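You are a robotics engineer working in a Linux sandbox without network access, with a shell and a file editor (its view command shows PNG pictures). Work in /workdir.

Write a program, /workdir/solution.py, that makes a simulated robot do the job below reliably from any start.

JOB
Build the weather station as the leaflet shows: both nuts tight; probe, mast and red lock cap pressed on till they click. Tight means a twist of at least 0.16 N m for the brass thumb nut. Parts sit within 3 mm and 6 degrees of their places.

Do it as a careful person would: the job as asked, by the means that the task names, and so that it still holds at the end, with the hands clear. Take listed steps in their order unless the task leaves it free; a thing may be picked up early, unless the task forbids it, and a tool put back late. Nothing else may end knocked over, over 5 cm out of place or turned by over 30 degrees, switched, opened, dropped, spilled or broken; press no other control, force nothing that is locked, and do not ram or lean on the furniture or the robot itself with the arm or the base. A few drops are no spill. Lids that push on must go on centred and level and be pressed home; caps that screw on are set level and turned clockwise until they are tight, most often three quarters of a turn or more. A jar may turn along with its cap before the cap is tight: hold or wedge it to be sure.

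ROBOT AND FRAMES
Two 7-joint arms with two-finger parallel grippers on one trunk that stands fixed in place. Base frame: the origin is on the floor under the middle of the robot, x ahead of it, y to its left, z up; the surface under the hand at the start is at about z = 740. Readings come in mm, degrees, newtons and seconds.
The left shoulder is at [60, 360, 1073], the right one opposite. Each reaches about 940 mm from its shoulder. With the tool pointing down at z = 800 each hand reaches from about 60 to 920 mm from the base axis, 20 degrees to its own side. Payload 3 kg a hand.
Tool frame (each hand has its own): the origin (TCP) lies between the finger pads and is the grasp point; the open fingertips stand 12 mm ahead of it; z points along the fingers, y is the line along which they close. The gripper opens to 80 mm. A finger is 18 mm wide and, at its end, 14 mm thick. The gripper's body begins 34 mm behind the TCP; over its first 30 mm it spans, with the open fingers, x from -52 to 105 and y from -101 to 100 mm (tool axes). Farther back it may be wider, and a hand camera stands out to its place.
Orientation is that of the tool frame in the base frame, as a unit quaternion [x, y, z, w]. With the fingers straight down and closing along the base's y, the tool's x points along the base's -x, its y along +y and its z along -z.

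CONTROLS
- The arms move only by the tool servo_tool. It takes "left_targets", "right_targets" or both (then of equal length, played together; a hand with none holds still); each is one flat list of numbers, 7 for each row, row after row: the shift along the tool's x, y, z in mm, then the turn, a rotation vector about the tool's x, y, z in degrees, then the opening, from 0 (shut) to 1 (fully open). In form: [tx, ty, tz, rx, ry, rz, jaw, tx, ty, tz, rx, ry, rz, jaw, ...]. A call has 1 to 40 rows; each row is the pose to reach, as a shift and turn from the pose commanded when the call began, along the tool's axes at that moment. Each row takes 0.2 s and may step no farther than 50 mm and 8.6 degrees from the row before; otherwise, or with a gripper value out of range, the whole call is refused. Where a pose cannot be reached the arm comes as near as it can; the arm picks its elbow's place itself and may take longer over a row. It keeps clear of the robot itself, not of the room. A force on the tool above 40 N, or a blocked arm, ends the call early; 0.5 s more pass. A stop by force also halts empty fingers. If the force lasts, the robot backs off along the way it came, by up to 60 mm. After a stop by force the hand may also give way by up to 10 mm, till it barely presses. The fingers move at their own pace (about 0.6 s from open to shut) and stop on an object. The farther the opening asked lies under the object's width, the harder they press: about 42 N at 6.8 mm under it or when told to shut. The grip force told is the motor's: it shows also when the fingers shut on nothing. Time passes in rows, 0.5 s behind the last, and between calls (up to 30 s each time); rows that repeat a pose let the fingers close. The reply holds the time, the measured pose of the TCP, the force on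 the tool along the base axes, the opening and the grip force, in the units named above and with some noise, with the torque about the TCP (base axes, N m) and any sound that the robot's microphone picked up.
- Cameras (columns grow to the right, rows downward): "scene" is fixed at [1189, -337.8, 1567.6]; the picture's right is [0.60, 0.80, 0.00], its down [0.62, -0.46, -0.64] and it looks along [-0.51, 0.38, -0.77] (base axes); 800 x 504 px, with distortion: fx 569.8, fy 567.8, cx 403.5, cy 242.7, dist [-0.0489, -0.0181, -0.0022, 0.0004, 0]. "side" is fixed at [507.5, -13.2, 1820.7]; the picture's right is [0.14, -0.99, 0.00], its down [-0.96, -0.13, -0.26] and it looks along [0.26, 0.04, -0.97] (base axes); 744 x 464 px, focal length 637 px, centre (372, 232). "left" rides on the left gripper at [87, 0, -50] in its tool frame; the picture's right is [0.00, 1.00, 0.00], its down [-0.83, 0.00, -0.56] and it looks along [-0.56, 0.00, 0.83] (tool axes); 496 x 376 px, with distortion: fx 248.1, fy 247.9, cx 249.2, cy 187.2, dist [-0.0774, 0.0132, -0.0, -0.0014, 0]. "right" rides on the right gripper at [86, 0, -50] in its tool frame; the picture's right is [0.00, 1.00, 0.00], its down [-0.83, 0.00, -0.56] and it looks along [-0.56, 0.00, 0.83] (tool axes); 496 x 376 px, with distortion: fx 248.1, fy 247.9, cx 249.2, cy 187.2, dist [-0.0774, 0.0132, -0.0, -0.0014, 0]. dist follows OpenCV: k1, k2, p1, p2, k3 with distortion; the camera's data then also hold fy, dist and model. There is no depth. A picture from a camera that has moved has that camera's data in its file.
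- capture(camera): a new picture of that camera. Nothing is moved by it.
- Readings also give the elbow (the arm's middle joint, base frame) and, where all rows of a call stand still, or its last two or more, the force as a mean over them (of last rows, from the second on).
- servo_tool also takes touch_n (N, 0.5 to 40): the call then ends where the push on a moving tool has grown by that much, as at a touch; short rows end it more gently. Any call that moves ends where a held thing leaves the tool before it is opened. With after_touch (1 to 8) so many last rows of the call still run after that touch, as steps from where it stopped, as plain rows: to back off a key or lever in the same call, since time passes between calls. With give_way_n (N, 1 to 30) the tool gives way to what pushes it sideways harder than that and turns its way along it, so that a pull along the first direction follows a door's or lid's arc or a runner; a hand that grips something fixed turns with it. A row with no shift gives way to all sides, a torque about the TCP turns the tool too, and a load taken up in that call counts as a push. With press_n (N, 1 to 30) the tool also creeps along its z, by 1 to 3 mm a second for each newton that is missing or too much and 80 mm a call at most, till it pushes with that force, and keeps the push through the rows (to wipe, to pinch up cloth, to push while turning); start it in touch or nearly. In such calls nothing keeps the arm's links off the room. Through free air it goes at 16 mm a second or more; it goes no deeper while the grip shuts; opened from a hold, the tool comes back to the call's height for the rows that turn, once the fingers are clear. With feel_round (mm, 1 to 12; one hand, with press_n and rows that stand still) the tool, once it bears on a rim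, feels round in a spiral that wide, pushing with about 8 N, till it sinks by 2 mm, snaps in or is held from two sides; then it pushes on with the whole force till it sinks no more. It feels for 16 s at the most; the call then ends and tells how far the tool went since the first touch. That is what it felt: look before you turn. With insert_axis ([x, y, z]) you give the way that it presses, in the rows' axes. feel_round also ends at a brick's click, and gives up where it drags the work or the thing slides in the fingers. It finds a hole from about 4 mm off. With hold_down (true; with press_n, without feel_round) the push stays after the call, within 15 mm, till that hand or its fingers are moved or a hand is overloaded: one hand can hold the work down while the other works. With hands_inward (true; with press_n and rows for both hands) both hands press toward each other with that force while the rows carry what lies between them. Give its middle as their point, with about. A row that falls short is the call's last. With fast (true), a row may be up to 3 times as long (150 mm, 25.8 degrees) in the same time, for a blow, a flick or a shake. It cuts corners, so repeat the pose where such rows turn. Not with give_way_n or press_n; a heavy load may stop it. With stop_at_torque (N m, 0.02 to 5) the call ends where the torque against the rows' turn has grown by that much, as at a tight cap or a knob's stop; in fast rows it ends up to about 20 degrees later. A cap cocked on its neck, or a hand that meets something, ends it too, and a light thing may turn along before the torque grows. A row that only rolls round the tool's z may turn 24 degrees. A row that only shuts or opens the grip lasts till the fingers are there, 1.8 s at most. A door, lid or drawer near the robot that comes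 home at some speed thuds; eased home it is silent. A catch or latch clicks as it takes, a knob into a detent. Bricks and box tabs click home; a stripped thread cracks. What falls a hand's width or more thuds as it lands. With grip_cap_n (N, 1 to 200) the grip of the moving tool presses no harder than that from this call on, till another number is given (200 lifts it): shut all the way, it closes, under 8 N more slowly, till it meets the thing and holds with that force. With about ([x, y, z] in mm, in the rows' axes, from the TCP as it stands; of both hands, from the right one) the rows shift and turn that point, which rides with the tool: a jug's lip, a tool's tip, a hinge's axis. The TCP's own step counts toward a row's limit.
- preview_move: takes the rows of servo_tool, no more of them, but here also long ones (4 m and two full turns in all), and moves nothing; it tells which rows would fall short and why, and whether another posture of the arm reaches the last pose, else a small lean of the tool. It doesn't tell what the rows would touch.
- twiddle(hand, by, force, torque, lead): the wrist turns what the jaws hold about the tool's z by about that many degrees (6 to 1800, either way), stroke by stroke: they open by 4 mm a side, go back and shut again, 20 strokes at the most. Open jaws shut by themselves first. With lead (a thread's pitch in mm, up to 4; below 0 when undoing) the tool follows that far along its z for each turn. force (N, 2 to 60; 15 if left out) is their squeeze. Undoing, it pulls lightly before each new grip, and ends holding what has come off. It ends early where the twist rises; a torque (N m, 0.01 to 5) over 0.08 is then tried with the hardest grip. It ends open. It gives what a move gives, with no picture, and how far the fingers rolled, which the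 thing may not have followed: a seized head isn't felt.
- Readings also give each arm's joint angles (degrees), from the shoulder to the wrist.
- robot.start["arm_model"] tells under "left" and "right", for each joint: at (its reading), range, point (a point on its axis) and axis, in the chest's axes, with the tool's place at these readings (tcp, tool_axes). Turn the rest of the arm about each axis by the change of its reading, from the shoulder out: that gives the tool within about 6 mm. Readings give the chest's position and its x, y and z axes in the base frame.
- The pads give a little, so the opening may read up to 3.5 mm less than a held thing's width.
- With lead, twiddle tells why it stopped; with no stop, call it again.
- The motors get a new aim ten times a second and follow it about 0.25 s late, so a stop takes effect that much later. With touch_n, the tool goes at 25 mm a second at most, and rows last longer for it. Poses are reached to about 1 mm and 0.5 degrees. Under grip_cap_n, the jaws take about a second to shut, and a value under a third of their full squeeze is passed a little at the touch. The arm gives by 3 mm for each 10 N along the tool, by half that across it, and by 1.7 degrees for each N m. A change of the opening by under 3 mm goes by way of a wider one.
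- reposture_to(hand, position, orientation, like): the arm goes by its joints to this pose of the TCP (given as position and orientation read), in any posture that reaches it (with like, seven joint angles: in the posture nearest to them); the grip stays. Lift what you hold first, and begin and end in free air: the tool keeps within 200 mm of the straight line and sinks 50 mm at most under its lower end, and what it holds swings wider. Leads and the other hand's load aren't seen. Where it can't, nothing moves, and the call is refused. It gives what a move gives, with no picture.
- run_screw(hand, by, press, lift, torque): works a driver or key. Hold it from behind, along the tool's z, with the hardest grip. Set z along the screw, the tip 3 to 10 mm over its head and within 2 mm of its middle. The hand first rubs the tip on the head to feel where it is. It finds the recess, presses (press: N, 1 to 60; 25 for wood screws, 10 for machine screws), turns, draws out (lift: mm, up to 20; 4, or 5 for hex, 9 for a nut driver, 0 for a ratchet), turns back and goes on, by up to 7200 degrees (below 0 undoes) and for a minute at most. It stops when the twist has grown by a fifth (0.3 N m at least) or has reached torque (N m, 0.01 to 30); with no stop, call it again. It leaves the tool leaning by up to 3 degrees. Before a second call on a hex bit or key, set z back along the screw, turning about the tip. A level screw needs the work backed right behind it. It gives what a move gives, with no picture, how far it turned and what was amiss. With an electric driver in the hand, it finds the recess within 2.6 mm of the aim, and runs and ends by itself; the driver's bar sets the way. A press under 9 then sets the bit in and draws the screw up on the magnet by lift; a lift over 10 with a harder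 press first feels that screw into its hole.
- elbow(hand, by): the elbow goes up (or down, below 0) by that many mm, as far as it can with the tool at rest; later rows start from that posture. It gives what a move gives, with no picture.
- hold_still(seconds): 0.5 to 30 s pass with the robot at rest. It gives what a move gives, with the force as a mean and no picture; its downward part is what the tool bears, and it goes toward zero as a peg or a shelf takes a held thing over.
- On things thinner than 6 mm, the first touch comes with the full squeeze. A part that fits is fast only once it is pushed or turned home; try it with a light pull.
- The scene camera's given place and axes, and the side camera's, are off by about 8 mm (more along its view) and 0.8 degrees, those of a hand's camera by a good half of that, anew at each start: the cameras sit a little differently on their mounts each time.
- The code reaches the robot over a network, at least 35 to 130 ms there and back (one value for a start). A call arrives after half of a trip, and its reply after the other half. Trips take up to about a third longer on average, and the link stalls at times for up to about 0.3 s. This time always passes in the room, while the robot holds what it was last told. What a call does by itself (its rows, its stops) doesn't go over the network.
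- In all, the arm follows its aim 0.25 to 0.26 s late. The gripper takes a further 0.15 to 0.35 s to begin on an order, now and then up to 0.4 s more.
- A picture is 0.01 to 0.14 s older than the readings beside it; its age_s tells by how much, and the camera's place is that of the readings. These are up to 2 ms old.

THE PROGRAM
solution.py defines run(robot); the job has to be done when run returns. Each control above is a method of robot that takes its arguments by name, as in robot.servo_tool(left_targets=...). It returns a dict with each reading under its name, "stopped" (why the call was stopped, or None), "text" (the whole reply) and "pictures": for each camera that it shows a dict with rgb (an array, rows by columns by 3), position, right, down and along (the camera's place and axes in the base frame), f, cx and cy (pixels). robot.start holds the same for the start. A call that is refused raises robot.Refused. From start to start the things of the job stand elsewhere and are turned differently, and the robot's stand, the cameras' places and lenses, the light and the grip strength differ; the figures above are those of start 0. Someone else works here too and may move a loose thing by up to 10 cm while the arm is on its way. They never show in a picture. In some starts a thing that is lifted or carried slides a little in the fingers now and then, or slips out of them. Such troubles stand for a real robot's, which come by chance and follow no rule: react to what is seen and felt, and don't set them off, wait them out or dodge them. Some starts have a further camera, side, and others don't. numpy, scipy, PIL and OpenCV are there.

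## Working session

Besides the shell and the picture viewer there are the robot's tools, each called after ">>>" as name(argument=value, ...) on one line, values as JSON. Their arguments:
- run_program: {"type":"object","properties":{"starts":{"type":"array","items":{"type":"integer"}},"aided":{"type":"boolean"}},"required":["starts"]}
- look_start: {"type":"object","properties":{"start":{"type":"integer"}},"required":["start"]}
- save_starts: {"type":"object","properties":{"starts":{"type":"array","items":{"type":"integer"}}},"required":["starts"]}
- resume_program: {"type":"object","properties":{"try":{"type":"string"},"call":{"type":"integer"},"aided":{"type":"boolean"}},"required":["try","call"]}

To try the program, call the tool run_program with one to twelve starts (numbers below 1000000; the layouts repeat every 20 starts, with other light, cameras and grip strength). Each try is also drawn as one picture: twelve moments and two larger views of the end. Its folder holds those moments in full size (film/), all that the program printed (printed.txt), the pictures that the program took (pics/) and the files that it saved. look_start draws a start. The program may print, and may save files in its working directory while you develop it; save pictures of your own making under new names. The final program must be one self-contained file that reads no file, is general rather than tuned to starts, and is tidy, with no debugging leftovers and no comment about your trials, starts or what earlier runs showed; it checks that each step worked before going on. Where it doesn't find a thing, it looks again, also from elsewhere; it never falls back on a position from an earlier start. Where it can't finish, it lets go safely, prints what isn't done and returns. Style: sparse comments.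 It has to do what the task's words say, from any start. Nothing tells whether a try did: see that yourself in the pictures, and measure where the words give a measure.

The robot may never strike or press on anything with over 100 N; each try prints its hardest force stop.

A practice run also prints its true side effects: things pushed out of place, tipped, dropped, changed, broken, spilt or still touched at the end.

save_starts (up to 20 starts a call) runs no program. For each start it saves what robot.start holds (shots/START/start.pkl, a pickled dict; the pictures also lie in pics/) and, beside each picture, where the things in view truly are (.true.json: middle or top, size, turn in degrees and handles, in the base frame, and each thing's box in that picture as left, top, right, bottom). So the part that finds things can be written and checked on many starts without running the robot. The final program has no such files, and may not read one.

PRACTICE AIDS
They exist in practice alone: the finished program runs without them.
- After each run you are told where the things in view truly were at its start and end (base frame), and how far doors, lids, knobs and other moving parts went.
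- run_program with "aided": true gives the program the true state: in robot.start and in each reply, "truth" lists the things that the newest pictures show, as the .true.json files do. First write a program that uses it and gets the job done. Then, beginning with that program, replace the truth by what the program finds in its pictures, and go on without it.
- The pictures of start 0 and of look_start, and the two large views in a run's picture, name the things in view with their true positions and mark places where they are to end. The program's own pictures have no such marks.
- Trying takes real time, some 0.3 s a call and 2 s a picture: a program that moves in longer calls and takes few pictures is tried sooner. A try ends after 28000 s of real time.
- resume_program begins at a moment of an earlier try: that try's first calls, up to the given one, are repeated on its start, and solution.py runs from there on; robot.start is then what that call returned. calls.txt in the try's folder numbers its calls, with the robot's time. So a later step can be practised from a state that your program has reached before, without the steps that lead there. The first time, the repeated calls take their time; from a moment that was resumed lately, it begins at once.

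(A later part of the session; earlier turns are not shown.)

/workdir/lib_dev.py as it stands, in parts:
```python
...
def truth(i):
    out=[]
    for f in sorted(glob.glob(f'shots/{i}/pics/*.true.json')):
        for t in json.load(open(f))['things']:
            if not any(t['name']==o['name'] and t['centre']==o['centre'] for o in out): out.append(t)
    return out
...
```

View /tmp/a.png

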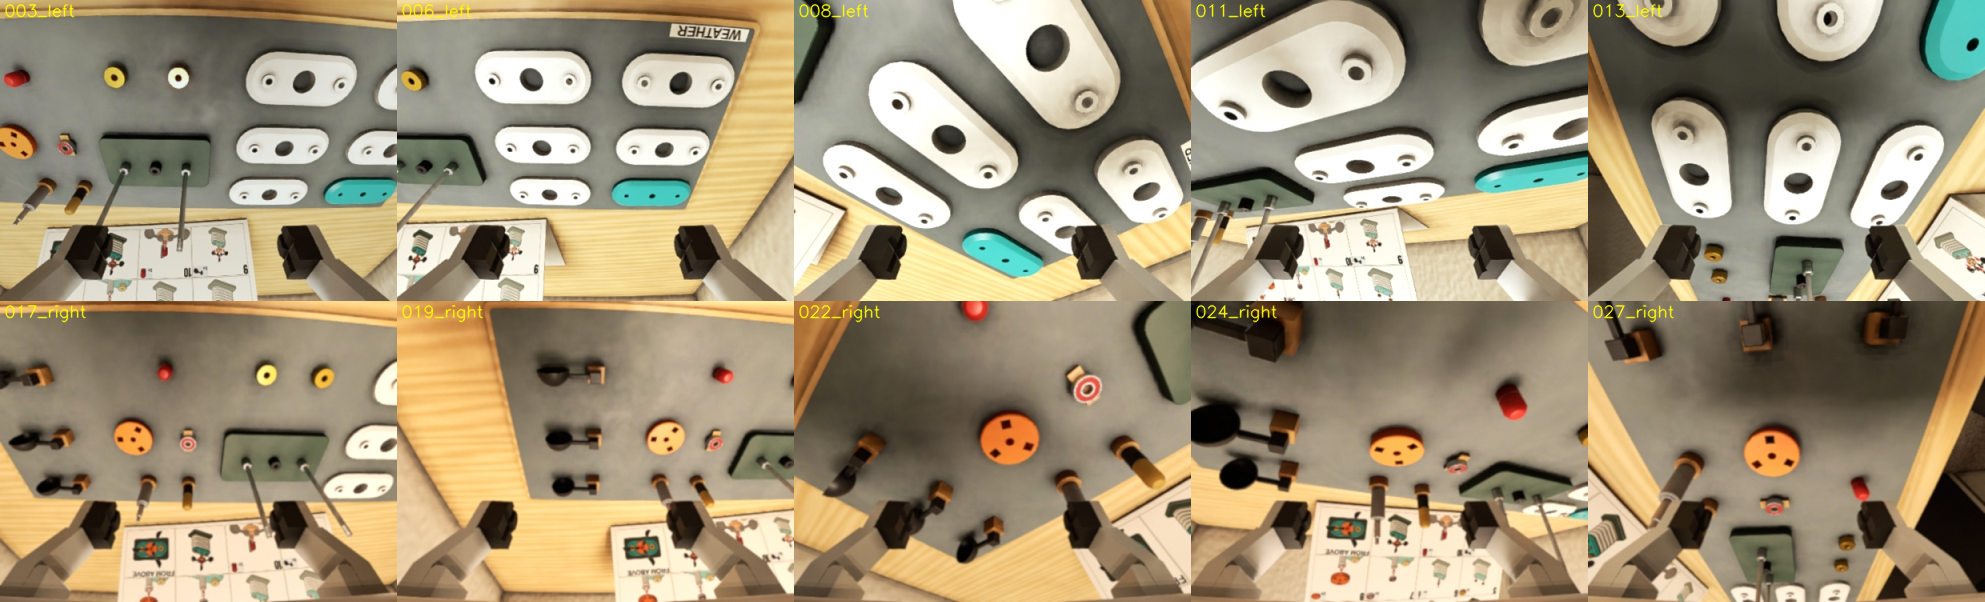

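```bash
cd /workdir && ls -la . dev runs && cat dev/base0.py && cat lib_dev.py && cat show.sh && cat mont.py
```

```text
.:
total 48
drwxr-xr-x  7 agent agent 4096 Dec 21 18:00 .
drwxr-xr-x 22 root  root  4096 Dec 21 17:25 ..
drwxr-xr-x  2 agent agent 4096 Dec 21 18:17 dev
-rw-r--r--  1 agent agent  842 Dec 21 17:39 lib_dev.py
-rw-r--r--  1 agent agent  765 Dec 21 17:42 mont.py
drwxr-xr-x  2 agent agent 4096 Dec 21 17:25 pics
drwxr-xr-x 18 agent agent 4096 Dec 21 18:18 runs
drwxr-xr-x 22 agent agent 4096 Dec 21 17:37 shots
-rwxr-xr-x  1 agent agent   92 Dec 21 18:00 show.sh
-rw-r--r--  1 agent agent 4206 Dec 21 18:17 solution.py
drwxr-xr-x  3 agent agent 4096 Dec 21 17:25 start0

dev:
total 68
drwxr-xr-x 2 agent agent 4096 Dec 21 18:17 .
drwxr-xr-x 7 agent agent 4096 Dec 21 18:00 ..
-rw-r--r-- 1 agent agent 2518 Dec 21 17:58 X.pkl
-rw-r--r-- 1 agent agent 3572 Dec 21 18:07 base0.py
-rw-r--r-- 1 agent agent 2513 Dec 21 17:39 exp1.py
-rw-r--r-- 1 agent agent  998 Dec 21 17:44 exp2.py
-rw-r--r-- 1 agent agent 1389 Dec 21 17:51 exp3.py
-rw-r--r-- 1 agent agent  693 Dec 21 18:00 exp4.py
-rw-r--r-- 1 agent agent 1111 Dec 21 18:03 exp5.py
-rw-r--r-- 1 agent agent 1290 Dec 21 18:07 exp6.py
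-rw-r--r-- 1 agent agent  332 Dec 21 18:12 exp7.py
-rw-r--r-- 1 agent agent  634 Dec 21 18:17 exp8.py
-rw-r--r-- 1 agent agent 3473 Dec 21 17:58 m1.py
-rw-r--r-- 1 agent agent  925 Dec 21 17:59 m2.py
-rw-r--r-- 1 agent agent  529 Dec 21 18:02 m3.py
-rw-r--r-- 1 agent agent 7307 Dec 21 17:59 meas.py

runs:
total 72
drwxr-xr-x 18 agent agent 4096 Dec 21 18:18 .
drwxr-xr-x  7 agent agent 4096 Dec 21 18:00 ..
drwxr-xr-x  4 agent agent 4096 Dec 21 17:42 002_start0
drwxr-xr-x  4 agent agent 4096 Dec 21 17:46 003_start1
drwxr-xr-x  4 agent agent 4096 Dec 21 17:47 004_start1
drwxr-xr-x  4 agent agent 4096 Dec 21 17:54 005_start0
drwxr-xr-x  4 agent agent 4096 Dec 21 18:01 006_start0
drwxr-xr-x  4 agent agent 4096 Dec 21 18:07 007_start0
drwxr-xr-x  4 agent agent 4096 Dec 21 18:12 008_start0
drwxr-xr-x  4 agent agent 4096 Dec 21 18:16 009_start0
drwxr-xr-x  4 agent agent 4096 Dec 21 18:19 010_start1
drwxr-xr-x  4 agent agent 4096 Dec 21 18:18 010_start12
drwxr-xr-x  4 agent agent 4096 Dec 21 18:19 010_start13
drwxr-xr-x  4 agent agent 4096 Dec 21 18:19 010_start14
drwxr-xr-x  4 agent agent 4096 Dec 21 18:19 010_start16
drwxr-xr-x  4 agent agent 4096 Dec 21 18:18 010_start19
drwxr-xr-x  4 agent agent 4096 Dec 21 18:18 010_start5
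drwxr-xr-x  4 agent agent 4096 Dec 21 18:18 010_start8
import numpy as np, pickle
from scipy.spatial.transform import Rotation as Rot
np.set_printoptions(precision=2,suppress=True,linewidth=200)
DOWN=np.diag([-1.,1,-1])
def Rz(a): return Rot.from_euler('z',a,degrees=True).as_matrix()
def Ry(a): return Rot.from_euler('y',a,degrees=True).as_matrix()
def Rx(a): return Rot.from_euler('x',a,degrees=True).as_matrix()
def O(yaw=0,lean=0): return Rz(yaw)@Ry(-lean)@DOWN
class Arm:
    def __init__(s,robot,name):
        s.robot=robot; s.name=name; s.jaw=min(1,max(0,robot.start[name+'_opening']/80))
        s.read(robot.start); s.p=s.m.copy(); s.R=s.Rm.copy()
    def read(s,r):
        s.r=r; s.m=np.array(r[s.name+'_position'],float); s.Rm=Rot.from_quat(r[s.name+'_orientation']).as_matrix()
        s.f=np.array(r[s.name+'_ft_force']); s.t=np.array(r[s.name+'_moment'])
    def show(s,tag=''):
        r=s.r; n=s.name
        extra=[l for l in r['text'].split('\n') if not any(l.startswith(a) for a in ('left_','right_','chest','time_s','left joints','right joints'))]
        print(f"{r['time_s']:.1f}",n[0],tag,s.m,'err',s.m-s.p,Rot.from_matrix(s.Rm@s.R.T).as_rotvec(degrees=True),'F',s.f,'M',s.t,'op',r[n+'_opening'],r[n+'_grip_force'],'q4',r[n+'_joint angles'][3],[e[:60].replace('stopped in row ','#') if 'stopped in row' in e else e for e in extra] or '')
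    def rebase(s): s.p=s.m.copy(); s.R=s.Rm.copy()
    def go(s,p=None,R=None,jaw=None,step=35,hold=0,quiet=False,**k):
        p=s.p if p is None else np.array(p,float)
        R=s.R if R is None else R; jaw=s.jaw if jaw is None else jaw
        d=s.R.T@(p-s.p); w=Rot.from_matrix(s.R.T@R).as_rotvec(degrees=True)
        n=int(max(1,np.ceil(np.linalg.norm(d)/step),np.ceil(np.linalg.norm(w)/8)))
        rows=[]
        for i in list(range(1,n+1))+[n]*hold: rows+=[*(d*i/n),*(w*i/n),jaw]
        r=s.robot.servo_tool(**{s.name+'_targets':[float(x) for x in rows]},**k)
        s.p=p.copy(); s.R=R; s.jaw=jaw; s.read(r)
        if not quiet or r['stopped']: s.show()
        if r['stopped'] or 'press_n' in k: s.p=s.m.copy()
        return r
    def wait(s,t):
        s.read(s.robot.hold_still(seconds=t)); s.show('wait')
    def fine(s,p,tol=0.35,n=6):
        p=np.array(p,float)
        for i in range(n):
            e=p-s.m
            if np.hypot(e[0],e[1])<tol and abs(e[2])<1.5: break
            s.go(s.p+e*[1,1,0.5],quiet=True,hold=1)
        s.show(f'fine{i} {s.m-p}')
    def feel(s,rad,f,rows=5):
        r=s.robot.servo_tool(**{s.name+'_targets':[0,0,0,0,0,0,s.jaw]*rows},press_n=f,feel_round=rad,insert_axis=[float(x) for x in s.R.T@[0,0,-1]])
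        s.read(r); s.show('feel'); s.rebase()
    def press(s,f,rows=10):
        r=s.robot.servo_tool(**{s.name+'_targets':[0,0,0,0,0,0,s.jaw]*rows},press_n=f,insert_axis=[float(x) for x in s.R.T@[0,0,-1]])
        s.read(r); s.show('press'); s.rebase()
    def rows(s,pts,**k):
        rows=[]
        for p in pts: rows+=[*(s.R.T@(p-s.p)),0,0,0,s.jaw]
        r=s.robot.servo_tool(**{s.name+'_targets':[float(x) for x in rows]},**k); s.p=np.array(pts[-1]); s.read(r); s.show('rows')
        if r['stopped']: s.p=s.m.copy()
    def wiggle(s,t,zc):
        for rad in (0.7,1.2,1.8,2.4):
            c=np.array([t[0],t[1],zc-1.5])
            s.rows([c+rad*np.array([np.cos(a),np.sin(a),0]) for a in np.arange(8)*np.pi/4]+[c,c,c])
            s.rows([c-2*Z]*3)
            if s.f[2]<3: return True
    def pic(s): return s.robot.capture(camera=s.name)
def kit(x,y,z): return np.array([788.7,38.7,0])+Rz(0.35)@[x,y,z]
Z=np.array([0,0,1.])
def st(x,y,z): return np.array([758.95,60.4,0])+Rz(-0.7)@[x,y,z]
import pickle, json, glob, numpy as np
def start(i): return pickle.load(open(f'shots/{i}/start.pkl','rb'))
def truth(i):
    out=[]
    for f in sorted(glob.glob(f'shots/{i}/pics/*.true.json')):
        for t in json.load(open(f))['things']:
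            if not any(t['name']==o['name'] and t['centre']==o['centre'] for o in out): out.append(t)
    return out
import cv2
def ray(p,u,v):
    K=np.array([[p['f'],0,p['cx']],[0,p.get('fy',p['f']),p['cy']],[0,0,1.]])
    n=cv2.undistortPoints(np.array([[[u,v]]],float),K,np.array(p.get('dist',[0]*5),float))[0,0]
    d=np.array(p['right'])*n[0]+np.array(p['down'])*n[1]+np.array(p['along'])
    return np.array(p['position'],float),d/np.linalg.norm(d)
def tri(rs):
    A=sum(np.eye(3)-np.outer(d,d) for o,d in rs); b=sum((np.eye(3)-np.outer(d,d))@o for o,d in rs)
    return np.linalg.solve(A,b)
#!/bin/bash
d=$(ls -d /workdir/runs/* | tail -1); echo $d; cut -c1-${1:-260} $d/printed.txt
import sys,cv2,numpy as np
# usage: mont.py out scale cols files...
out,sc,cols=sys.argv[1],float(sys.argv[2]),int(sys.argv[3])
ims=[]
for f in sys.argv[4:]:
    crop=None
    if ':' in f:
        f,c=f.split(':'); crop=[int(x) for x in c.split(',')]
    im=cv2.imread(f)
    if crop: im=im[crop[1]:crop[3],crop[0]:crop[2]]
    im=cv2.resize(im,None,fx=sc,fy=sc,interpolation=cv2.INTER_CUBIC if sc>=1 else cv2.INTER_AREA)
    cv2.putText(im,f.split('/')[-1][:-4],(4,16),0,0.55,(0,255,255),1,cv2.LINE_AA)
    ims.append(im)
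h=max(i.shape[0] for i in ims); w=max(i.shape[1] for i in ims)
rows=(len(ims)+cols-1)//cols
o=np.zeros((rows*h,cols*w,3),np.uint8)
for k,i in enumerate(ims): o[k//cols*h:k//cols*h+i.shape[0],k%cols*w:k%cols*w+i.shape[1]]=i
cv2.imwrite(out,o)
```

```bash
cd /workdir && cat dev/meas.py && cat dev/m1.py && cat dev/exp8.py && ls dev/exp*.py
```

```text
import json,glob,cv2,numpy as np,sys,pickle
from scipy.spatial.transform import Rotation as Rot
from scipy.ndimage import map_coordinates
np.set_printoptions(precision=2,suppress=True,linewidth=200)
def load(f):
    d=json.load(open(f[:-4]+'.json')); d['rgb']=cv2.imread(f)[...,::-1].copy(); d['file']=f
    d['R0']=Rot.from_matrix(np.array([d['right'],d['down'],d['along']]).T).as_matrix(); d['C0']=np.array(d['position'],float)
    d['hand']='left' if 'left' in f else 'right'
    d['im']=cv2.GaussianBlur(d['rgb'].astype(np.float32),(0,0),0.6)
    return d
def pose(v,fix): return v['C0']+v['R0']@fix[:3], v['R0']@Rot.from_rotvec(fix[3:6],degrees=True).as_matrix()
def proj(v,fix,P):
    C,R=pose(v,fix); q=(P-C)@R; z=np.maximum(q[...,2],1); x=q[...,0]/z; y=q[...,1]/z
    k1,k2,p1,p2,k3=v['dist']; r2=np.minimum(x*x+y*y,3)
    e=fix[6:] if len(fix)>6 else np.zeros(4)
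    k1=k1+e[3]*0.01
    g=1+k1*r2+k2*r2*r2
    return np.stack([(v['f']+e[0])*(x*g+2*p1*x*y+p2*(r2+2*x*x))+v['cx']+e[1],(v['fy']+e[0])*(y*g+p1*(r2+2*y*y)+2*p2*x*y)+v['cy']+e[2]],-1)
def ray(v,fix,u,w):
    e=fix[6:] if len(fix)>6 else np.zeros(4)
    K=np.array([[v['f']+e[0],0,v['cx']+e[1]],[0,v['fy']+e[0],v['cy']+e[2]],[0,0,1.]]); D=np.array(v['dist'],float); D[0]+=e[3]*0.01
    n=cv2.undistortPointsIter(np.array([[[u,w]]],float),K,D,None,None,(3,30,1e-6))[0,0]
    C,R=pose(v,fix); d=R@[n[0],n[1],1]; return C,d/np.linalg.norm(d)
def ring(x,y,z,r,n=32):
    a=np.arange(n)*2*np.pi/n; c,s=np.cos(a),np.sin(a)
    return np.c_[x+r*c,y+r*s,np.full(n,z)],np.c_[-s,c,0*a]
def poly(pts,z,k=4):
    pts=np.array(pts,float); nx=np.roll(pts,-1,0); t=(np.arange(k)+1)/(k+1)
    P=(pts[:,None]+(nx-pts)[:,None]*t[None,:,None]).reshape(-1,2); T=np.repeat(nx-pts,k,0); T/=np.linalg.norm(T,axis=1)[:,None]
    return np.c_[P,np.full(len(P),z)],np.c_[T,np.zeros(len(P))]
def rrect(L,W,r,z):
    P=[];T=[]
    for q,(sx,sy) in enumerate([(1,1),(-1,1),(-1,-1),(1,-1)]):
        a=(q+(np.arange(6)+.5)/6)*np.pi/2
        P.append(np.c_[sx*(L/2-r)+r*np.cos(a),sy*(W/2-r)+r*np.sin(a)]);T.append(np.c_[-np.sin(a),np.cos(a)])
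    t=np.linspace(-.9,.9,12)
    for s in (1,-1):
        P.append(np.c_[t*(L/2-r),0*t+s*W/2]);T.append(np.c_[0*t-s,0*t])
        P.append(np.c_[0*t[::2]+s*L/2,t[::2]*(W/2-r)]);T.append(np.c_[0*t[::2],0*t[::2]+s])
    P=np.vstack(P);T=np.vstack(T)
    return np.c_[P,np.full(len(P),z)],np.c_[T,np.zeros(len(P))]
def sides(x,y,z0,z1,r,cam,n=8):
    d=np.array([cam[0]-x,cam[1]-y]); D=np.linalg.norm(d); a0=np.arctan2(d[1],d[0]); h=np.arccos(min(1,r/D))
    z=np.linspace(z0,z1,n)
    P=np.vstack([np.c_[0*z+x+r*np.cos(a0+s*h),0*z+y+r*np.sin(a0+s*h),z] for s in (1,-1)])
    return P,np.tile([0,0,1.],(2*n,1))
def far(c,cam,sign=1):
    P,T=c; N=np.c_[T[:,1],-T[:,0],0*T[:,0]]; d=cam-P; d/=np.linalg.norm(d,axis=1)[:,None]
    return P,T,sign*(N*d).sum(1)<-0.05
def Rz(a): return Rot.from_euler('z',a,degrees=True).as_matrix()
def search(v,uv,n,R):
    s=np.arange(-R-1,R+1.01,0.5); p=uv[:,None]+n[:,None]*s[None,:,None]
    im=cv2.remap(v['im'],p[...,0].astype(np.float32),p[...,1].astype(np.float32),cv2.INTER_CUBIC)
    g=np.linalg.norm(im[:,2:]-im[:,:-2],axis=2); s=s[1:-1]
    pk=np.zeros_like(g); pk[:,1:-1]=g[:,1:-1]*((g[:,1:-1]>=g[:,2:])&(g[:,1:-1]>g[:,:-2]))
    i=np.clip(np.argmax(pk*np.exp(-.5*(s/R)**2),1),1,len(s)-2); k=np.arange(len(i))
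    a,b,c=g[k,i-1],g[k,i],g[k,i+1]
    return s[i]+0.25*(a-c)/np.minimum(a-2*b+c,-1e-6),pk[k,i]
def inview(uv):
    u,w=uv[:,0],uv[:,1]
    return (u>5)&(u<490)&(w>5)&(w<360)&~((w>240)&(np.abs(u-249)>75))
def solve(views,objs,X,free,radii=(8,8,5,3,2,2,1.5),model=None):
    def fixof(X,v): return np.array([X[v['hand']+str(i)] for i in range(10)])
    def pts(X,v,o,cam=None):
        R=Rz(X[o+'.a']); t=np.array([X[o+'.x'],X[o+'.y'],X[o+'.z']]); cam=R.T@(pose(v,fixof(X,v))[0]-t)
        cs=model(o.rstrip('0123456789'),X,cam)
        return np.vstack([c[0] for c in cs])@R.T+t,np.vstack([c[1] for c in cs])@R.T,np.concatenate([c[2] if len(c)>2 else np.ones(len(c[0]),bool) for c in cs])
    for rad in radii:
        obs=[]
        for v in views:
            for o in objs:
                P,T,ok=pts(X,v,o); fx=fixof(X,v); uv=proj(v,fx,P); t=proj(v,fx,P+.05*T)-uv; n=np.c_[t[:,1],-t[:,0]]; n/=np.linalg.norm(n,axis=1)[:,None]+1e-9
                C,R=pose(v,fx); q=(P-C)@R
                ok=ok&inview(uv)&(q[:,2]>20)&(np.linalg.norm(q,axis=1)<260)&(np.hypot(q[:,0],q[:,1])<1.5*q[:,2])
                if ok.sum()<8: continue
                d,g=search(v,uv,n,rad); ok&=g>4
                obs.append((v,o,ok,uv+n*d[:,None],n))
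        def res(X,only=None):
            return [((proj(v,fixof(X,v),pts(X,v,o)[0])-m)*n).sum(1)[ok] if only is None or '.' not in only or only.split('.')[0]==o else np.zeros(ok.sum()) for v,o,ok,m,n in obs]
        r=np.concatenate(res(X)); J=[]
        for k in free:
            Y=dict(X); Y[k]+=0.01; J.append((np.concatenate(res(Y,k))-np.concatenate(res(X,k)))/0.01 if '.' in k else (np.concatenate(res(Y))-r)/0.01)
        J=np.array(J).T; dx=np.zeros(len(free))
        for _ in range(8):
            w=1/(1+((r+J@dx)/(rad/4))**2); dx=-np.linalg.solve(J.T@(J*w[:,None])+1e-2*np.eye(len(free)),J.T@(w*r))
        for k,d in zip(free,dx): X[k]+=d
    print('n',len(r),'median',np.median(np.abs(r+J@dx)))
    return obs,pts,fixof
def draw(v,fix,P,out=None,sc=4,box=None,pad=15):
    uv=proj(v,fix,P)
    if box is None:
        lo=np.maximum(uv.min(0)-pad,0).astype(int); hi=np.minimum(uv.max(0)+pad,[496,376]).astype(int); box=[*lo,*hi]
    im=cv2.resize(v['rgb'][box[1]:box[3],box[0]:box[2],::-1],None,fx=sc,fy=sc,interpolation=cv2.INTER_CUBIC)
    im=(255*(im/255.)**0.6).astype(np.uint8)
    for p in (uv-box[:2]+.5)*sc-.5: cv2.circle(im,tuple(np.round(p*16).astype(int).tolist()),20,(0,255,0),-1,cv2.LINE_AA,4)
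    return im
def sheet(ims,out,W=1600):
    x=y=h=0; pos=[]
    for i in ims:
        if x+i.shape[1]>W: x=0;y+=h+2;h=0
        pos.append((x,y)); x+=i.shape[1]+2; h=max(h,i.shape[0])
    o=np.zeros((y+h,max(p[0]+i.shape[1] for p,i in zip(pos,ims)),3),np.uint8)
    for (x,y),i in zip(pos,ims): o[y:y+i.shape[0],x:x+i.shape[1]]=i
    cv2.imwrite(out,o)
def profile(v,fix,c,z0,z1,w,sc=9,dirn=None,w0=None):
    C,R=pose(v,fix); d=np.array([c[0]-C[0],c[1]-C[1],0]); d/=np.linalg.norm(d); e=np.cross(d,[0,0,1]) if dirn is None else np.array(dirn,float)
    w0=-w if w0 is None else w0
    us=np.arange(w0,w,1/sc); zs=np.arange(z1,z0,-1/sc)
    P=np.array([c[0],c[1],0])+us[None,:,None]*e+zs[:,None,None]*np.array([0,0,1.])
    uv=proj(v,fix,P).astype(np.float32); im=cv2.remap(v['rgb'][...,::-1].copy(),uv[...,0],uv[...,1],cv2.INTER_CUBIC)
    im=(255*(im/255.)**0.5).astype(np.uint8)
    for z in range(int(np.ceil(z0)),int(z1)):
        y=int(round((z1-z)*sc)); cv2.line(im,(0,y),(12 if z%5==0 else 5,y),(0,255,255),1)
        if z%5==0:
            cv2.putText(im,str(z),(14,y+4),0,.35,(0,255,255),1)
            for u in range(int(np.ceil(w0)),int(w)): cv2.circle(im,(int(round((u-w0)*sc)),y),2 if u%5==0 else 1,(0,255,0) if u else (0,0,255),-1)
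    print('view angle from vertical',np.degrees(np.arctan2(np.hypot(c[0]-C[0],c[1]-C[1]),C[2]-(z0+z1)/2)).round(1))
    return im
def tri(rs):
    A=sum(np.eye(3)-np.outer(d,d) for o,d in rs); b=sum((np.eye(3)-np.outer(d,d))@o for o,d in rs)
    return np.linalg.solve(A,b)
from meas import *
V=[load(f) for f in sorted(glob.glob('../runs/005_start0/pics/*.png')) if 'left' in f or 'right' in f]
byn={v['file'].split('/')[-1][:-4]:v for v in V}
from scipy.optimize import least_squares
def rough(obs):
    def r(f): return np.concatenate([proj(byn[n],f,np.array(P,float))-uv for n,P,uv in obs]+[f[3:]*1])
    s=least_squares(r,np.zeros(6)); print(s.x,np.abs(s.fun).max()); return s.x
hub=[761,-161,761]; br=[765,-86,762]
fr=rough([('003_right',hub,[249,242]),('003_right',br,[342,244]),('006_right',hub,[269,228]),('006_right',br,[408,232]),('010_right',hub,[261,257]),('015_right',hub,[223,56]),('015_right',br,[250,229]),('020_right',hub,[240,218]),('020_right',br,[330,157]),('032_right',hub,[122,120]),('032_right',br,[355,132])])
n1=[669,73,762];n2=[669,3,762]
fl=rough([('084_left',n1,[257,250]),('086_left',n1,[336,94]),('086_left',n2,[128,96]),('096_left',n1,[131,53]),('096_left',n2,[110,130]),('098_left',n1,[132,152]),('098_left',n2,[161,209]),('066_left',[668,213,761],[215,187]),('069_left',[668,213,761],[290,187])])
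X={}
for h,f in (('left',fl),('right',fr)):
    for i in range(10): X[h+str(i)]=f[i] if i<6 else 0.
pos=dict(hub=(761,-161),bearing=(765,-86),nut1=(669,73),nut2=(669,3),plate1=(668,213),plate2=(758,214),plate3=(848,214),plate4=(667,378),plate5=(757,379),roof=(847,379),foot=(789,39))
for o,p in pos.items(): X.update({o+'.x':p[0],o+'.y':p[1],o+'.z':749.,o+'.a':-89.7})
X['bearing.z']=755.
X.update(hubR=26,hubH=12,hubr=4.3,sqR=18,sq=4.3,nutR=11.3,nutH=13,nutr=3.5,span=42,pr=3.7,pH=17,pbig=12,pz=12,ptop=6,rr=3.7,rc=4.5,rH=12,bR=11,bH=7,br=4,bs1=9.3,bs2=6,footH=12,footr=10,sockR=8,sockr=3,sockH=24,fL=150,fW=85,pL=130,pW=58,rodr=3)
def model(k,X,cam):
    if k=='hub':
        cs=[far(ring(0,0,X['hubH'],X['hubR']),cam),ring(0,0,X['hubH'],X['hubr'],16)]
        for a in (0,120,240):
            P,T=poly([[X['sqR']+X['sq']*i,X['sq']*j] for i,j in ((1,1),(-1,1),(-1,-1),(1,-1))],X['hubH'],3); cs.append((P@Rz(a).T,T@Rz(a).T))
        return cs
    if k=='nut': return [ring(0,0,X['nutH'],X['nutR']),ring(0,0,X['nutH'],X['nutr'],16)]
    if k=='bearing': return [ring(0,0,X['bH'],X['bs1'],24),ring(0,0,X['bH'],X['bs2'],16)]
    if k=='plate': return [ring(s*X['span'],0,X['pH'],X['pr'],16) for s in (1,-1)]+[ring(0,0,X['pz'],X['pbig']),far(rrect(X['pL'],X['pW'],28.9,X['ptop']),cam)]
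    if k=='roof': return [ring(s*X['span'],0,X['rH'],X['rr'],16) for s in (1,-1)]+[ring(0,0,X['rH'],X['rc'],16)]
    if k=='foot': return [rrect(X['fL'],X['fW'],X['footr'],X['footH']),ring(0,0,X['sockH'],X['sockR'],16)]+[sides(s*X['span'],0,35,120,X['rodr'],cam) for s in (1,-1)]
free=[h+str(i) for h in ('left','right') for i in range(6)]+[o+'.'+c for o in pos for c in ('xy' if o[:3] in ('nut','bea') else 'xya')]
obs,pts,fixof=solve(V,pos,X,free,(5,4),model)
free+=[k for k in X if '.' not in k and not k[-1].isdigit() or k in ('bs1','bs2')]
obs,pts,fixof=solve(V,pos,X,free,(4,4,3,2,2,1.5),model)
print({k:round(float(v),2) for k,v in X.items()})
pickle.dump(X,open('X.pkl','wb'))
ims=[]
for n,o in (('032_right','hub'),('032_right','bearing'),('086_left','nut1'),('066_left','plate1'),('079_left','roof'),('093_left','foot')):
    v=byn[n]; P,T,ok=pts(X,v,o); ims.append(draw(v,fixof(X,v),P[ok],sc=3))
sheet(ims,'/tmp/a.png')
X2=dict(X)
solve(V,pos,X2,free+[h+str(i) for h in ('left','right') for i in range(6,10)],(2,1.5,1.5),model)
print({k:round(float(v),2) for k,v in X2.items() if k[:4] in ('left','righ','foot','hub.')})
def run(robot):
    L=Arm(robot,'left'); R=Arm(robot,'right')
    def shot(A,p,yaw=0,lean=0):
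        A.go(p,O(yaw,lean),hold=2,step=45,quiet=True); A.pic()
    def aim(A,t,yaw,lean,d):
        Q=O(yaw,lean); p=np.array(t)-Q@(np.array([87,0,-50])+d*np.array([-.56,0,.83])); shot(A,p,yaw,lean)
    R.go([520,-330,1000],quiet=True)
    shot(L,[690,110,940]); shot(L,[690,300,940])
    for yaw,lean in ((45,0),(-20,22),(-85,0)): aim(L,[740,260,760],yaw,lean,165)
    L.go([520,330,1000],O(-45),quiet=True)
    shot(R,[690,-60,940]); shot(R,[690,-250,940])
    for yaw,lean in ((-45,0),(20,22),(85,0)): aim(R,[735,-160,760],yaw,lean,175)
dev/exp1.py
dev/exp2.py
dev/exp3.py
dev/exp4.py
dev/exp5.py
dev/exp6.py
dev/exp7.py
dev/exp8.py
```

View /workdir/start0/pics/000_scene.png

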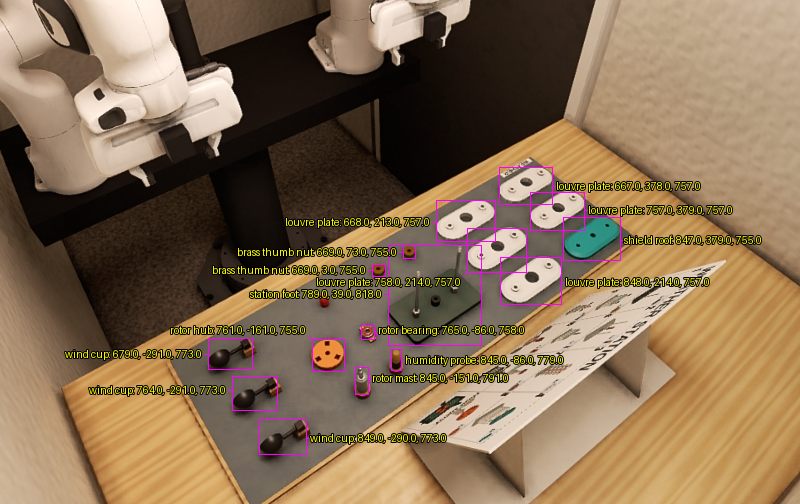

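```bash
cd /workdir && ls runs/010_start5/pics | grep png; python3 mont.py /tmp/a.png 0.8 4 runs/010_start5/pics/0*[1-9]_left.png runs/010_start5/pics/*0_left.png runs/010_start5/pics/0*_right.png; ls runs/002_start0/pics runs/003_start1/pics runs/004_start1/pics | grep png | tr '\n' ' '
```

```text
000_left.png
000_right.png
000_scene.png
000_side.png
003_left.png
006_left.png
008_left.png
011_left.png
013_left.png
017_right.png
019_right.png
021_right.png
024_right.png
026_right.png
000_left.png 000_right.png 000_scene.png 000_side.png 006_left.png 010_left.png 015_left.png 020_left.png 022_left.png 026_right.png 028_right.png 036_right.png 040_right.png 045_right.png 050_right.png 055_right.png 059_right.png 064_right.png 069_right.png 074_right.png 077_right.png 000_left.png 000_right.png 000_scene.png 000_side.png 000_left.png 000_right.png 000_scene.png 000_side.png 008_right.png 011_right.png 013_right.png 017_right.png 047_side.png 
```

View /tmp/a.png

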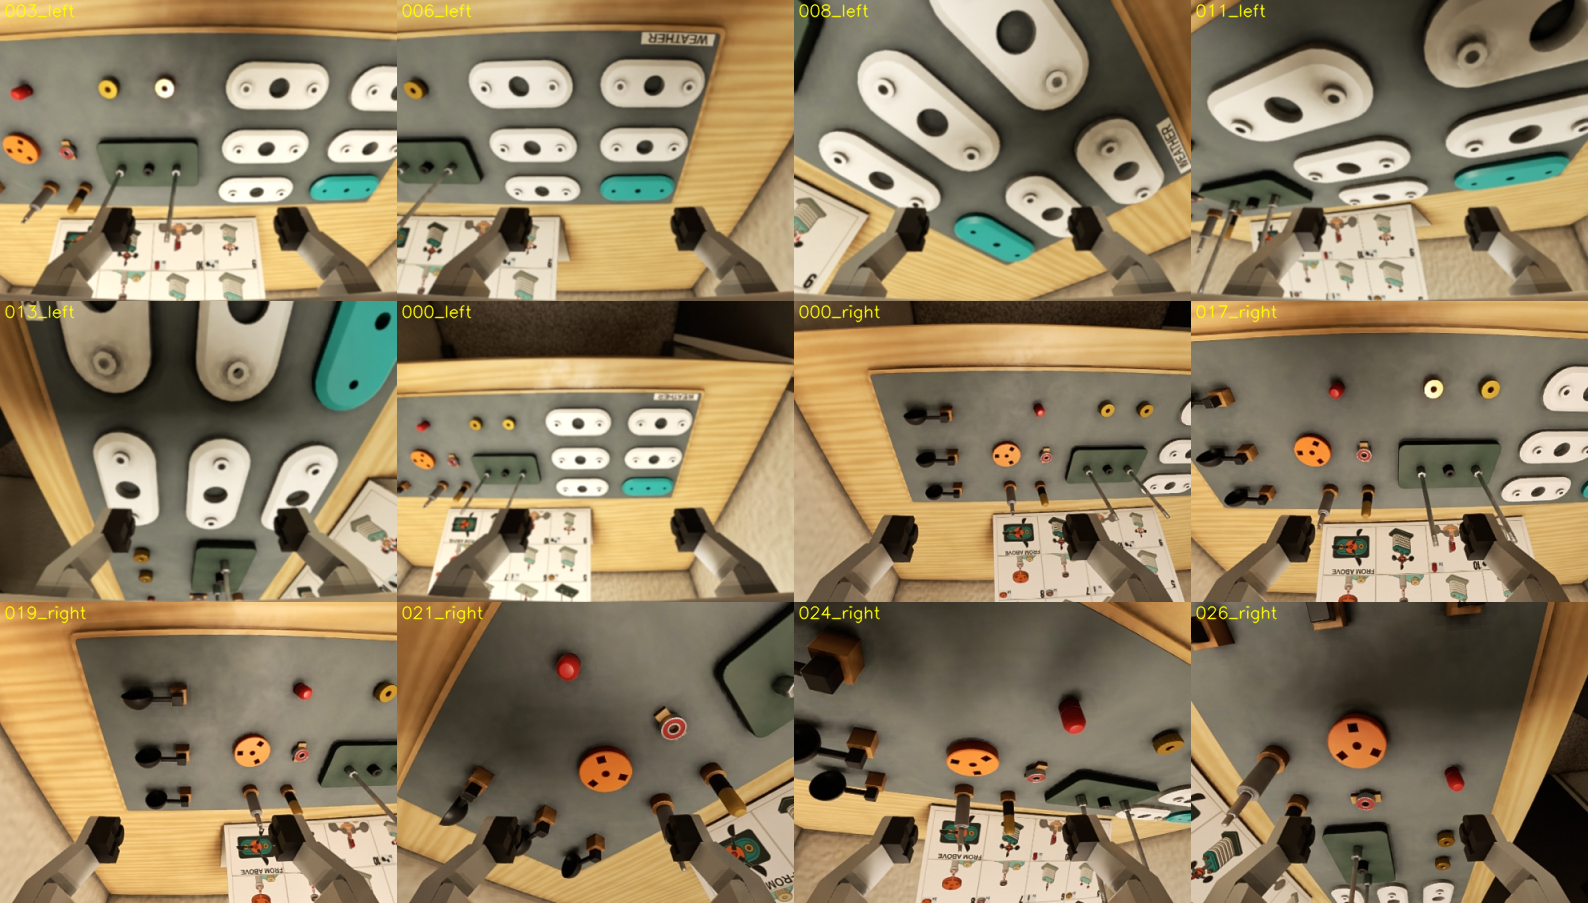

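```bash
cd /workdir && ls runs/005_start0/pics | grep png | tr '\n' ' '; python3 mont.py /tmp/a.png 0.62 5 runs/005_start0/pics/0[0-6][0-9]_right.png; cat runs/005_start0/pics/003_right.json | tr -d '\n ' ; python3 -c "
from lib_dev import *
for t in truth(0): print(t)" | cut -c1-220
```

```text
000_left.png 000_right.png 000_scene.png 000_side.png 003_right.png 006_right.png 010_right.png 015_right.png 020_right.png 022_right.png 025_right.png 027_right.png 032_right.png 037_right.png 042_right.png 047_right.png 049_right.png 052_right.png 054_right.png 059_right.png 064_left.png 066_left.png 069_left.png 072_left.png 074_left.png 079_left.png 084_left.png 086_left.png 089_left.png 093_left.png 096_left.png 098_left.png 101_left.png {"position":[612.9,-159.2,900.7],"right":[-0.0004,1.0,-0.0004],"down":[0.8278,0.0005,0.561],"along":[0.561,-0.0001,-0.8278],"f":248.1,"cx":249.2,"cy":187.2,"fy":247.9,"dist":[-0.0774,0.0132,-0.0,-0.0014,0],"model":"radial","age_s":0.086}{'name': 'station foot', 'centre': [789.0, 39.0, 818.0], 'size': [150.0, 85.0, 139.0], 'yaw': -90.0, 'tilt': 0, 'foot_top_z': [749.0, 888.0], 'box': [104, 252, 187, 338]}
{'name': 'louvre plate', 'centre': [668.0, 213.0, 757.0], 'size': [130.0, 58.0, 17.0], 'yaw': -90.0, 'tilt': 0, 'foot_top_z': [749.0, 766.0], 'box': [192, 210, 268, 237]}
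{'name': 'louvre plate', 'centre': [758.0, 214.0, 757.0], 'size': [130.0, 58.0, 17.0], 'yaw': -90.0, 'tilt': 0, 'foot_top_z': [749.0, 766.0], 'box': [198, 246, 266, 270]}
{'name': 'louvre plate', 'centre': [848.0, 214.0, 757.0], 'size': [130.0, 58.0, 17.0], 'yaw': -90.0, 'tilt': 0, 'foot_top_z': [749.0, 766.0], 'box': [204, 276, 265, 295]}
{'name': 'louvre plate', 'centre': [667.0, 378.0, 757.0], 'size': [130.0, 58.0, 17.0], 'yaw': -90.0, 'tilt': 0, 'foot_top_z': [749.0, 766.0], 'box': [288, 207, 363, 236]}
{'name': 'louvre plate', 'centre': [757.0, 379.0, 757.0], 'size': [130.0, 58.0, 17.0], 'yaw': -90.0, 'tilt': 0, 'foot_top_z': [749.0, 766.0], 'box': [284, 244, 350, 269]}
{'name': 'shield roof', 'centre': [847.0, 379.0, 755.0], 'size': [130.0, 58.0, 12.0], 'yaw': -90.0, 'tilt': 0, 'foot_top_z': [749.0, 761.0], 'box': [281, 274, 341, 295]}
{'name': 'rotor bearing', 'centre': [765.0, -86.0, 758.0], 'size': [22.0, 22.0, 7.0], 'yaw': -90.0, 'tilt': 0, 'foot_top_z': [755.0, 762.0], 'box': [75, 257, 88, 267]}
{'name': 'rotor hub', 'centre': [761.0, -161.0, 755.0], 'size': [52.0, 52.0, 12.0], 'yaw': -90.0, 'tilt': 0, 'foot_top_z': [749.0, 761.0], 'box': [32, 247, 62, 268]}
{'name': 'wind cup', 'centre': [679.0, -291.0, 773.0], 'size': [70.0, 18.0, 36.0], 'yaw': -90.0, 'tilt': 2, 'foot_top_z': [753.0, 792.0]}
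{'name': 'wind cup', 'centre': [764.0, -291.0, 773.0], 'size': [70.0, 18.0, 36.0], 'yaw': -90.0, 'tilt': 2, 'foot_top_z': [753.0, 792.0], 'box': [-9, 260, 2, 269]}
{'name': 'wind cup', 'centre': [849.0, -290.0, 773.0], 'size': [70.0, 18.0, 36.0], 'yaw': -90.0, 'tilt': 2, 'foot_top_z': [753.0, 792.0], 'box': [-9, 279, 24, 296]}
{'name': 'humidity probe', 'centre': [845.0, -86.0, 779.0], 'size': [16.0, 16.0, 56.0], 'yaw': -90.0, 'tilt': 0, 'foot_top_z': [751.0, 807.0]}
{'name': 'brass thumb nut', 'centre': [669.0, 73.0, 755.0], 'size': [23.0, 23.0, 13.0], 'yaw': -90.0, 'tilt': 0, 'foot_top_z': [749.0, 762.0], 'box': [141, 220, 156, 233]}
{'name': 'brass thumb nut', 'centre': [669.0, 3.0, 755.0], 'size': [23.0, 23.0, 13.0], 'yaw': -90.0, 'tilt': 0, 'foot_top_z': [749.0, 762.0], 'box': [102, 219, 118, 233]}
{'name': 'rotor mast', 'centre': [845.0, -151.0, 791.0], 'size': [18.0, 18.0, 80.0], 'yaw': -90.0, 'tilt': 0, 'foot_top_z': [751.0, 831.0], 'box': [47, 284, 73, 318]}
```

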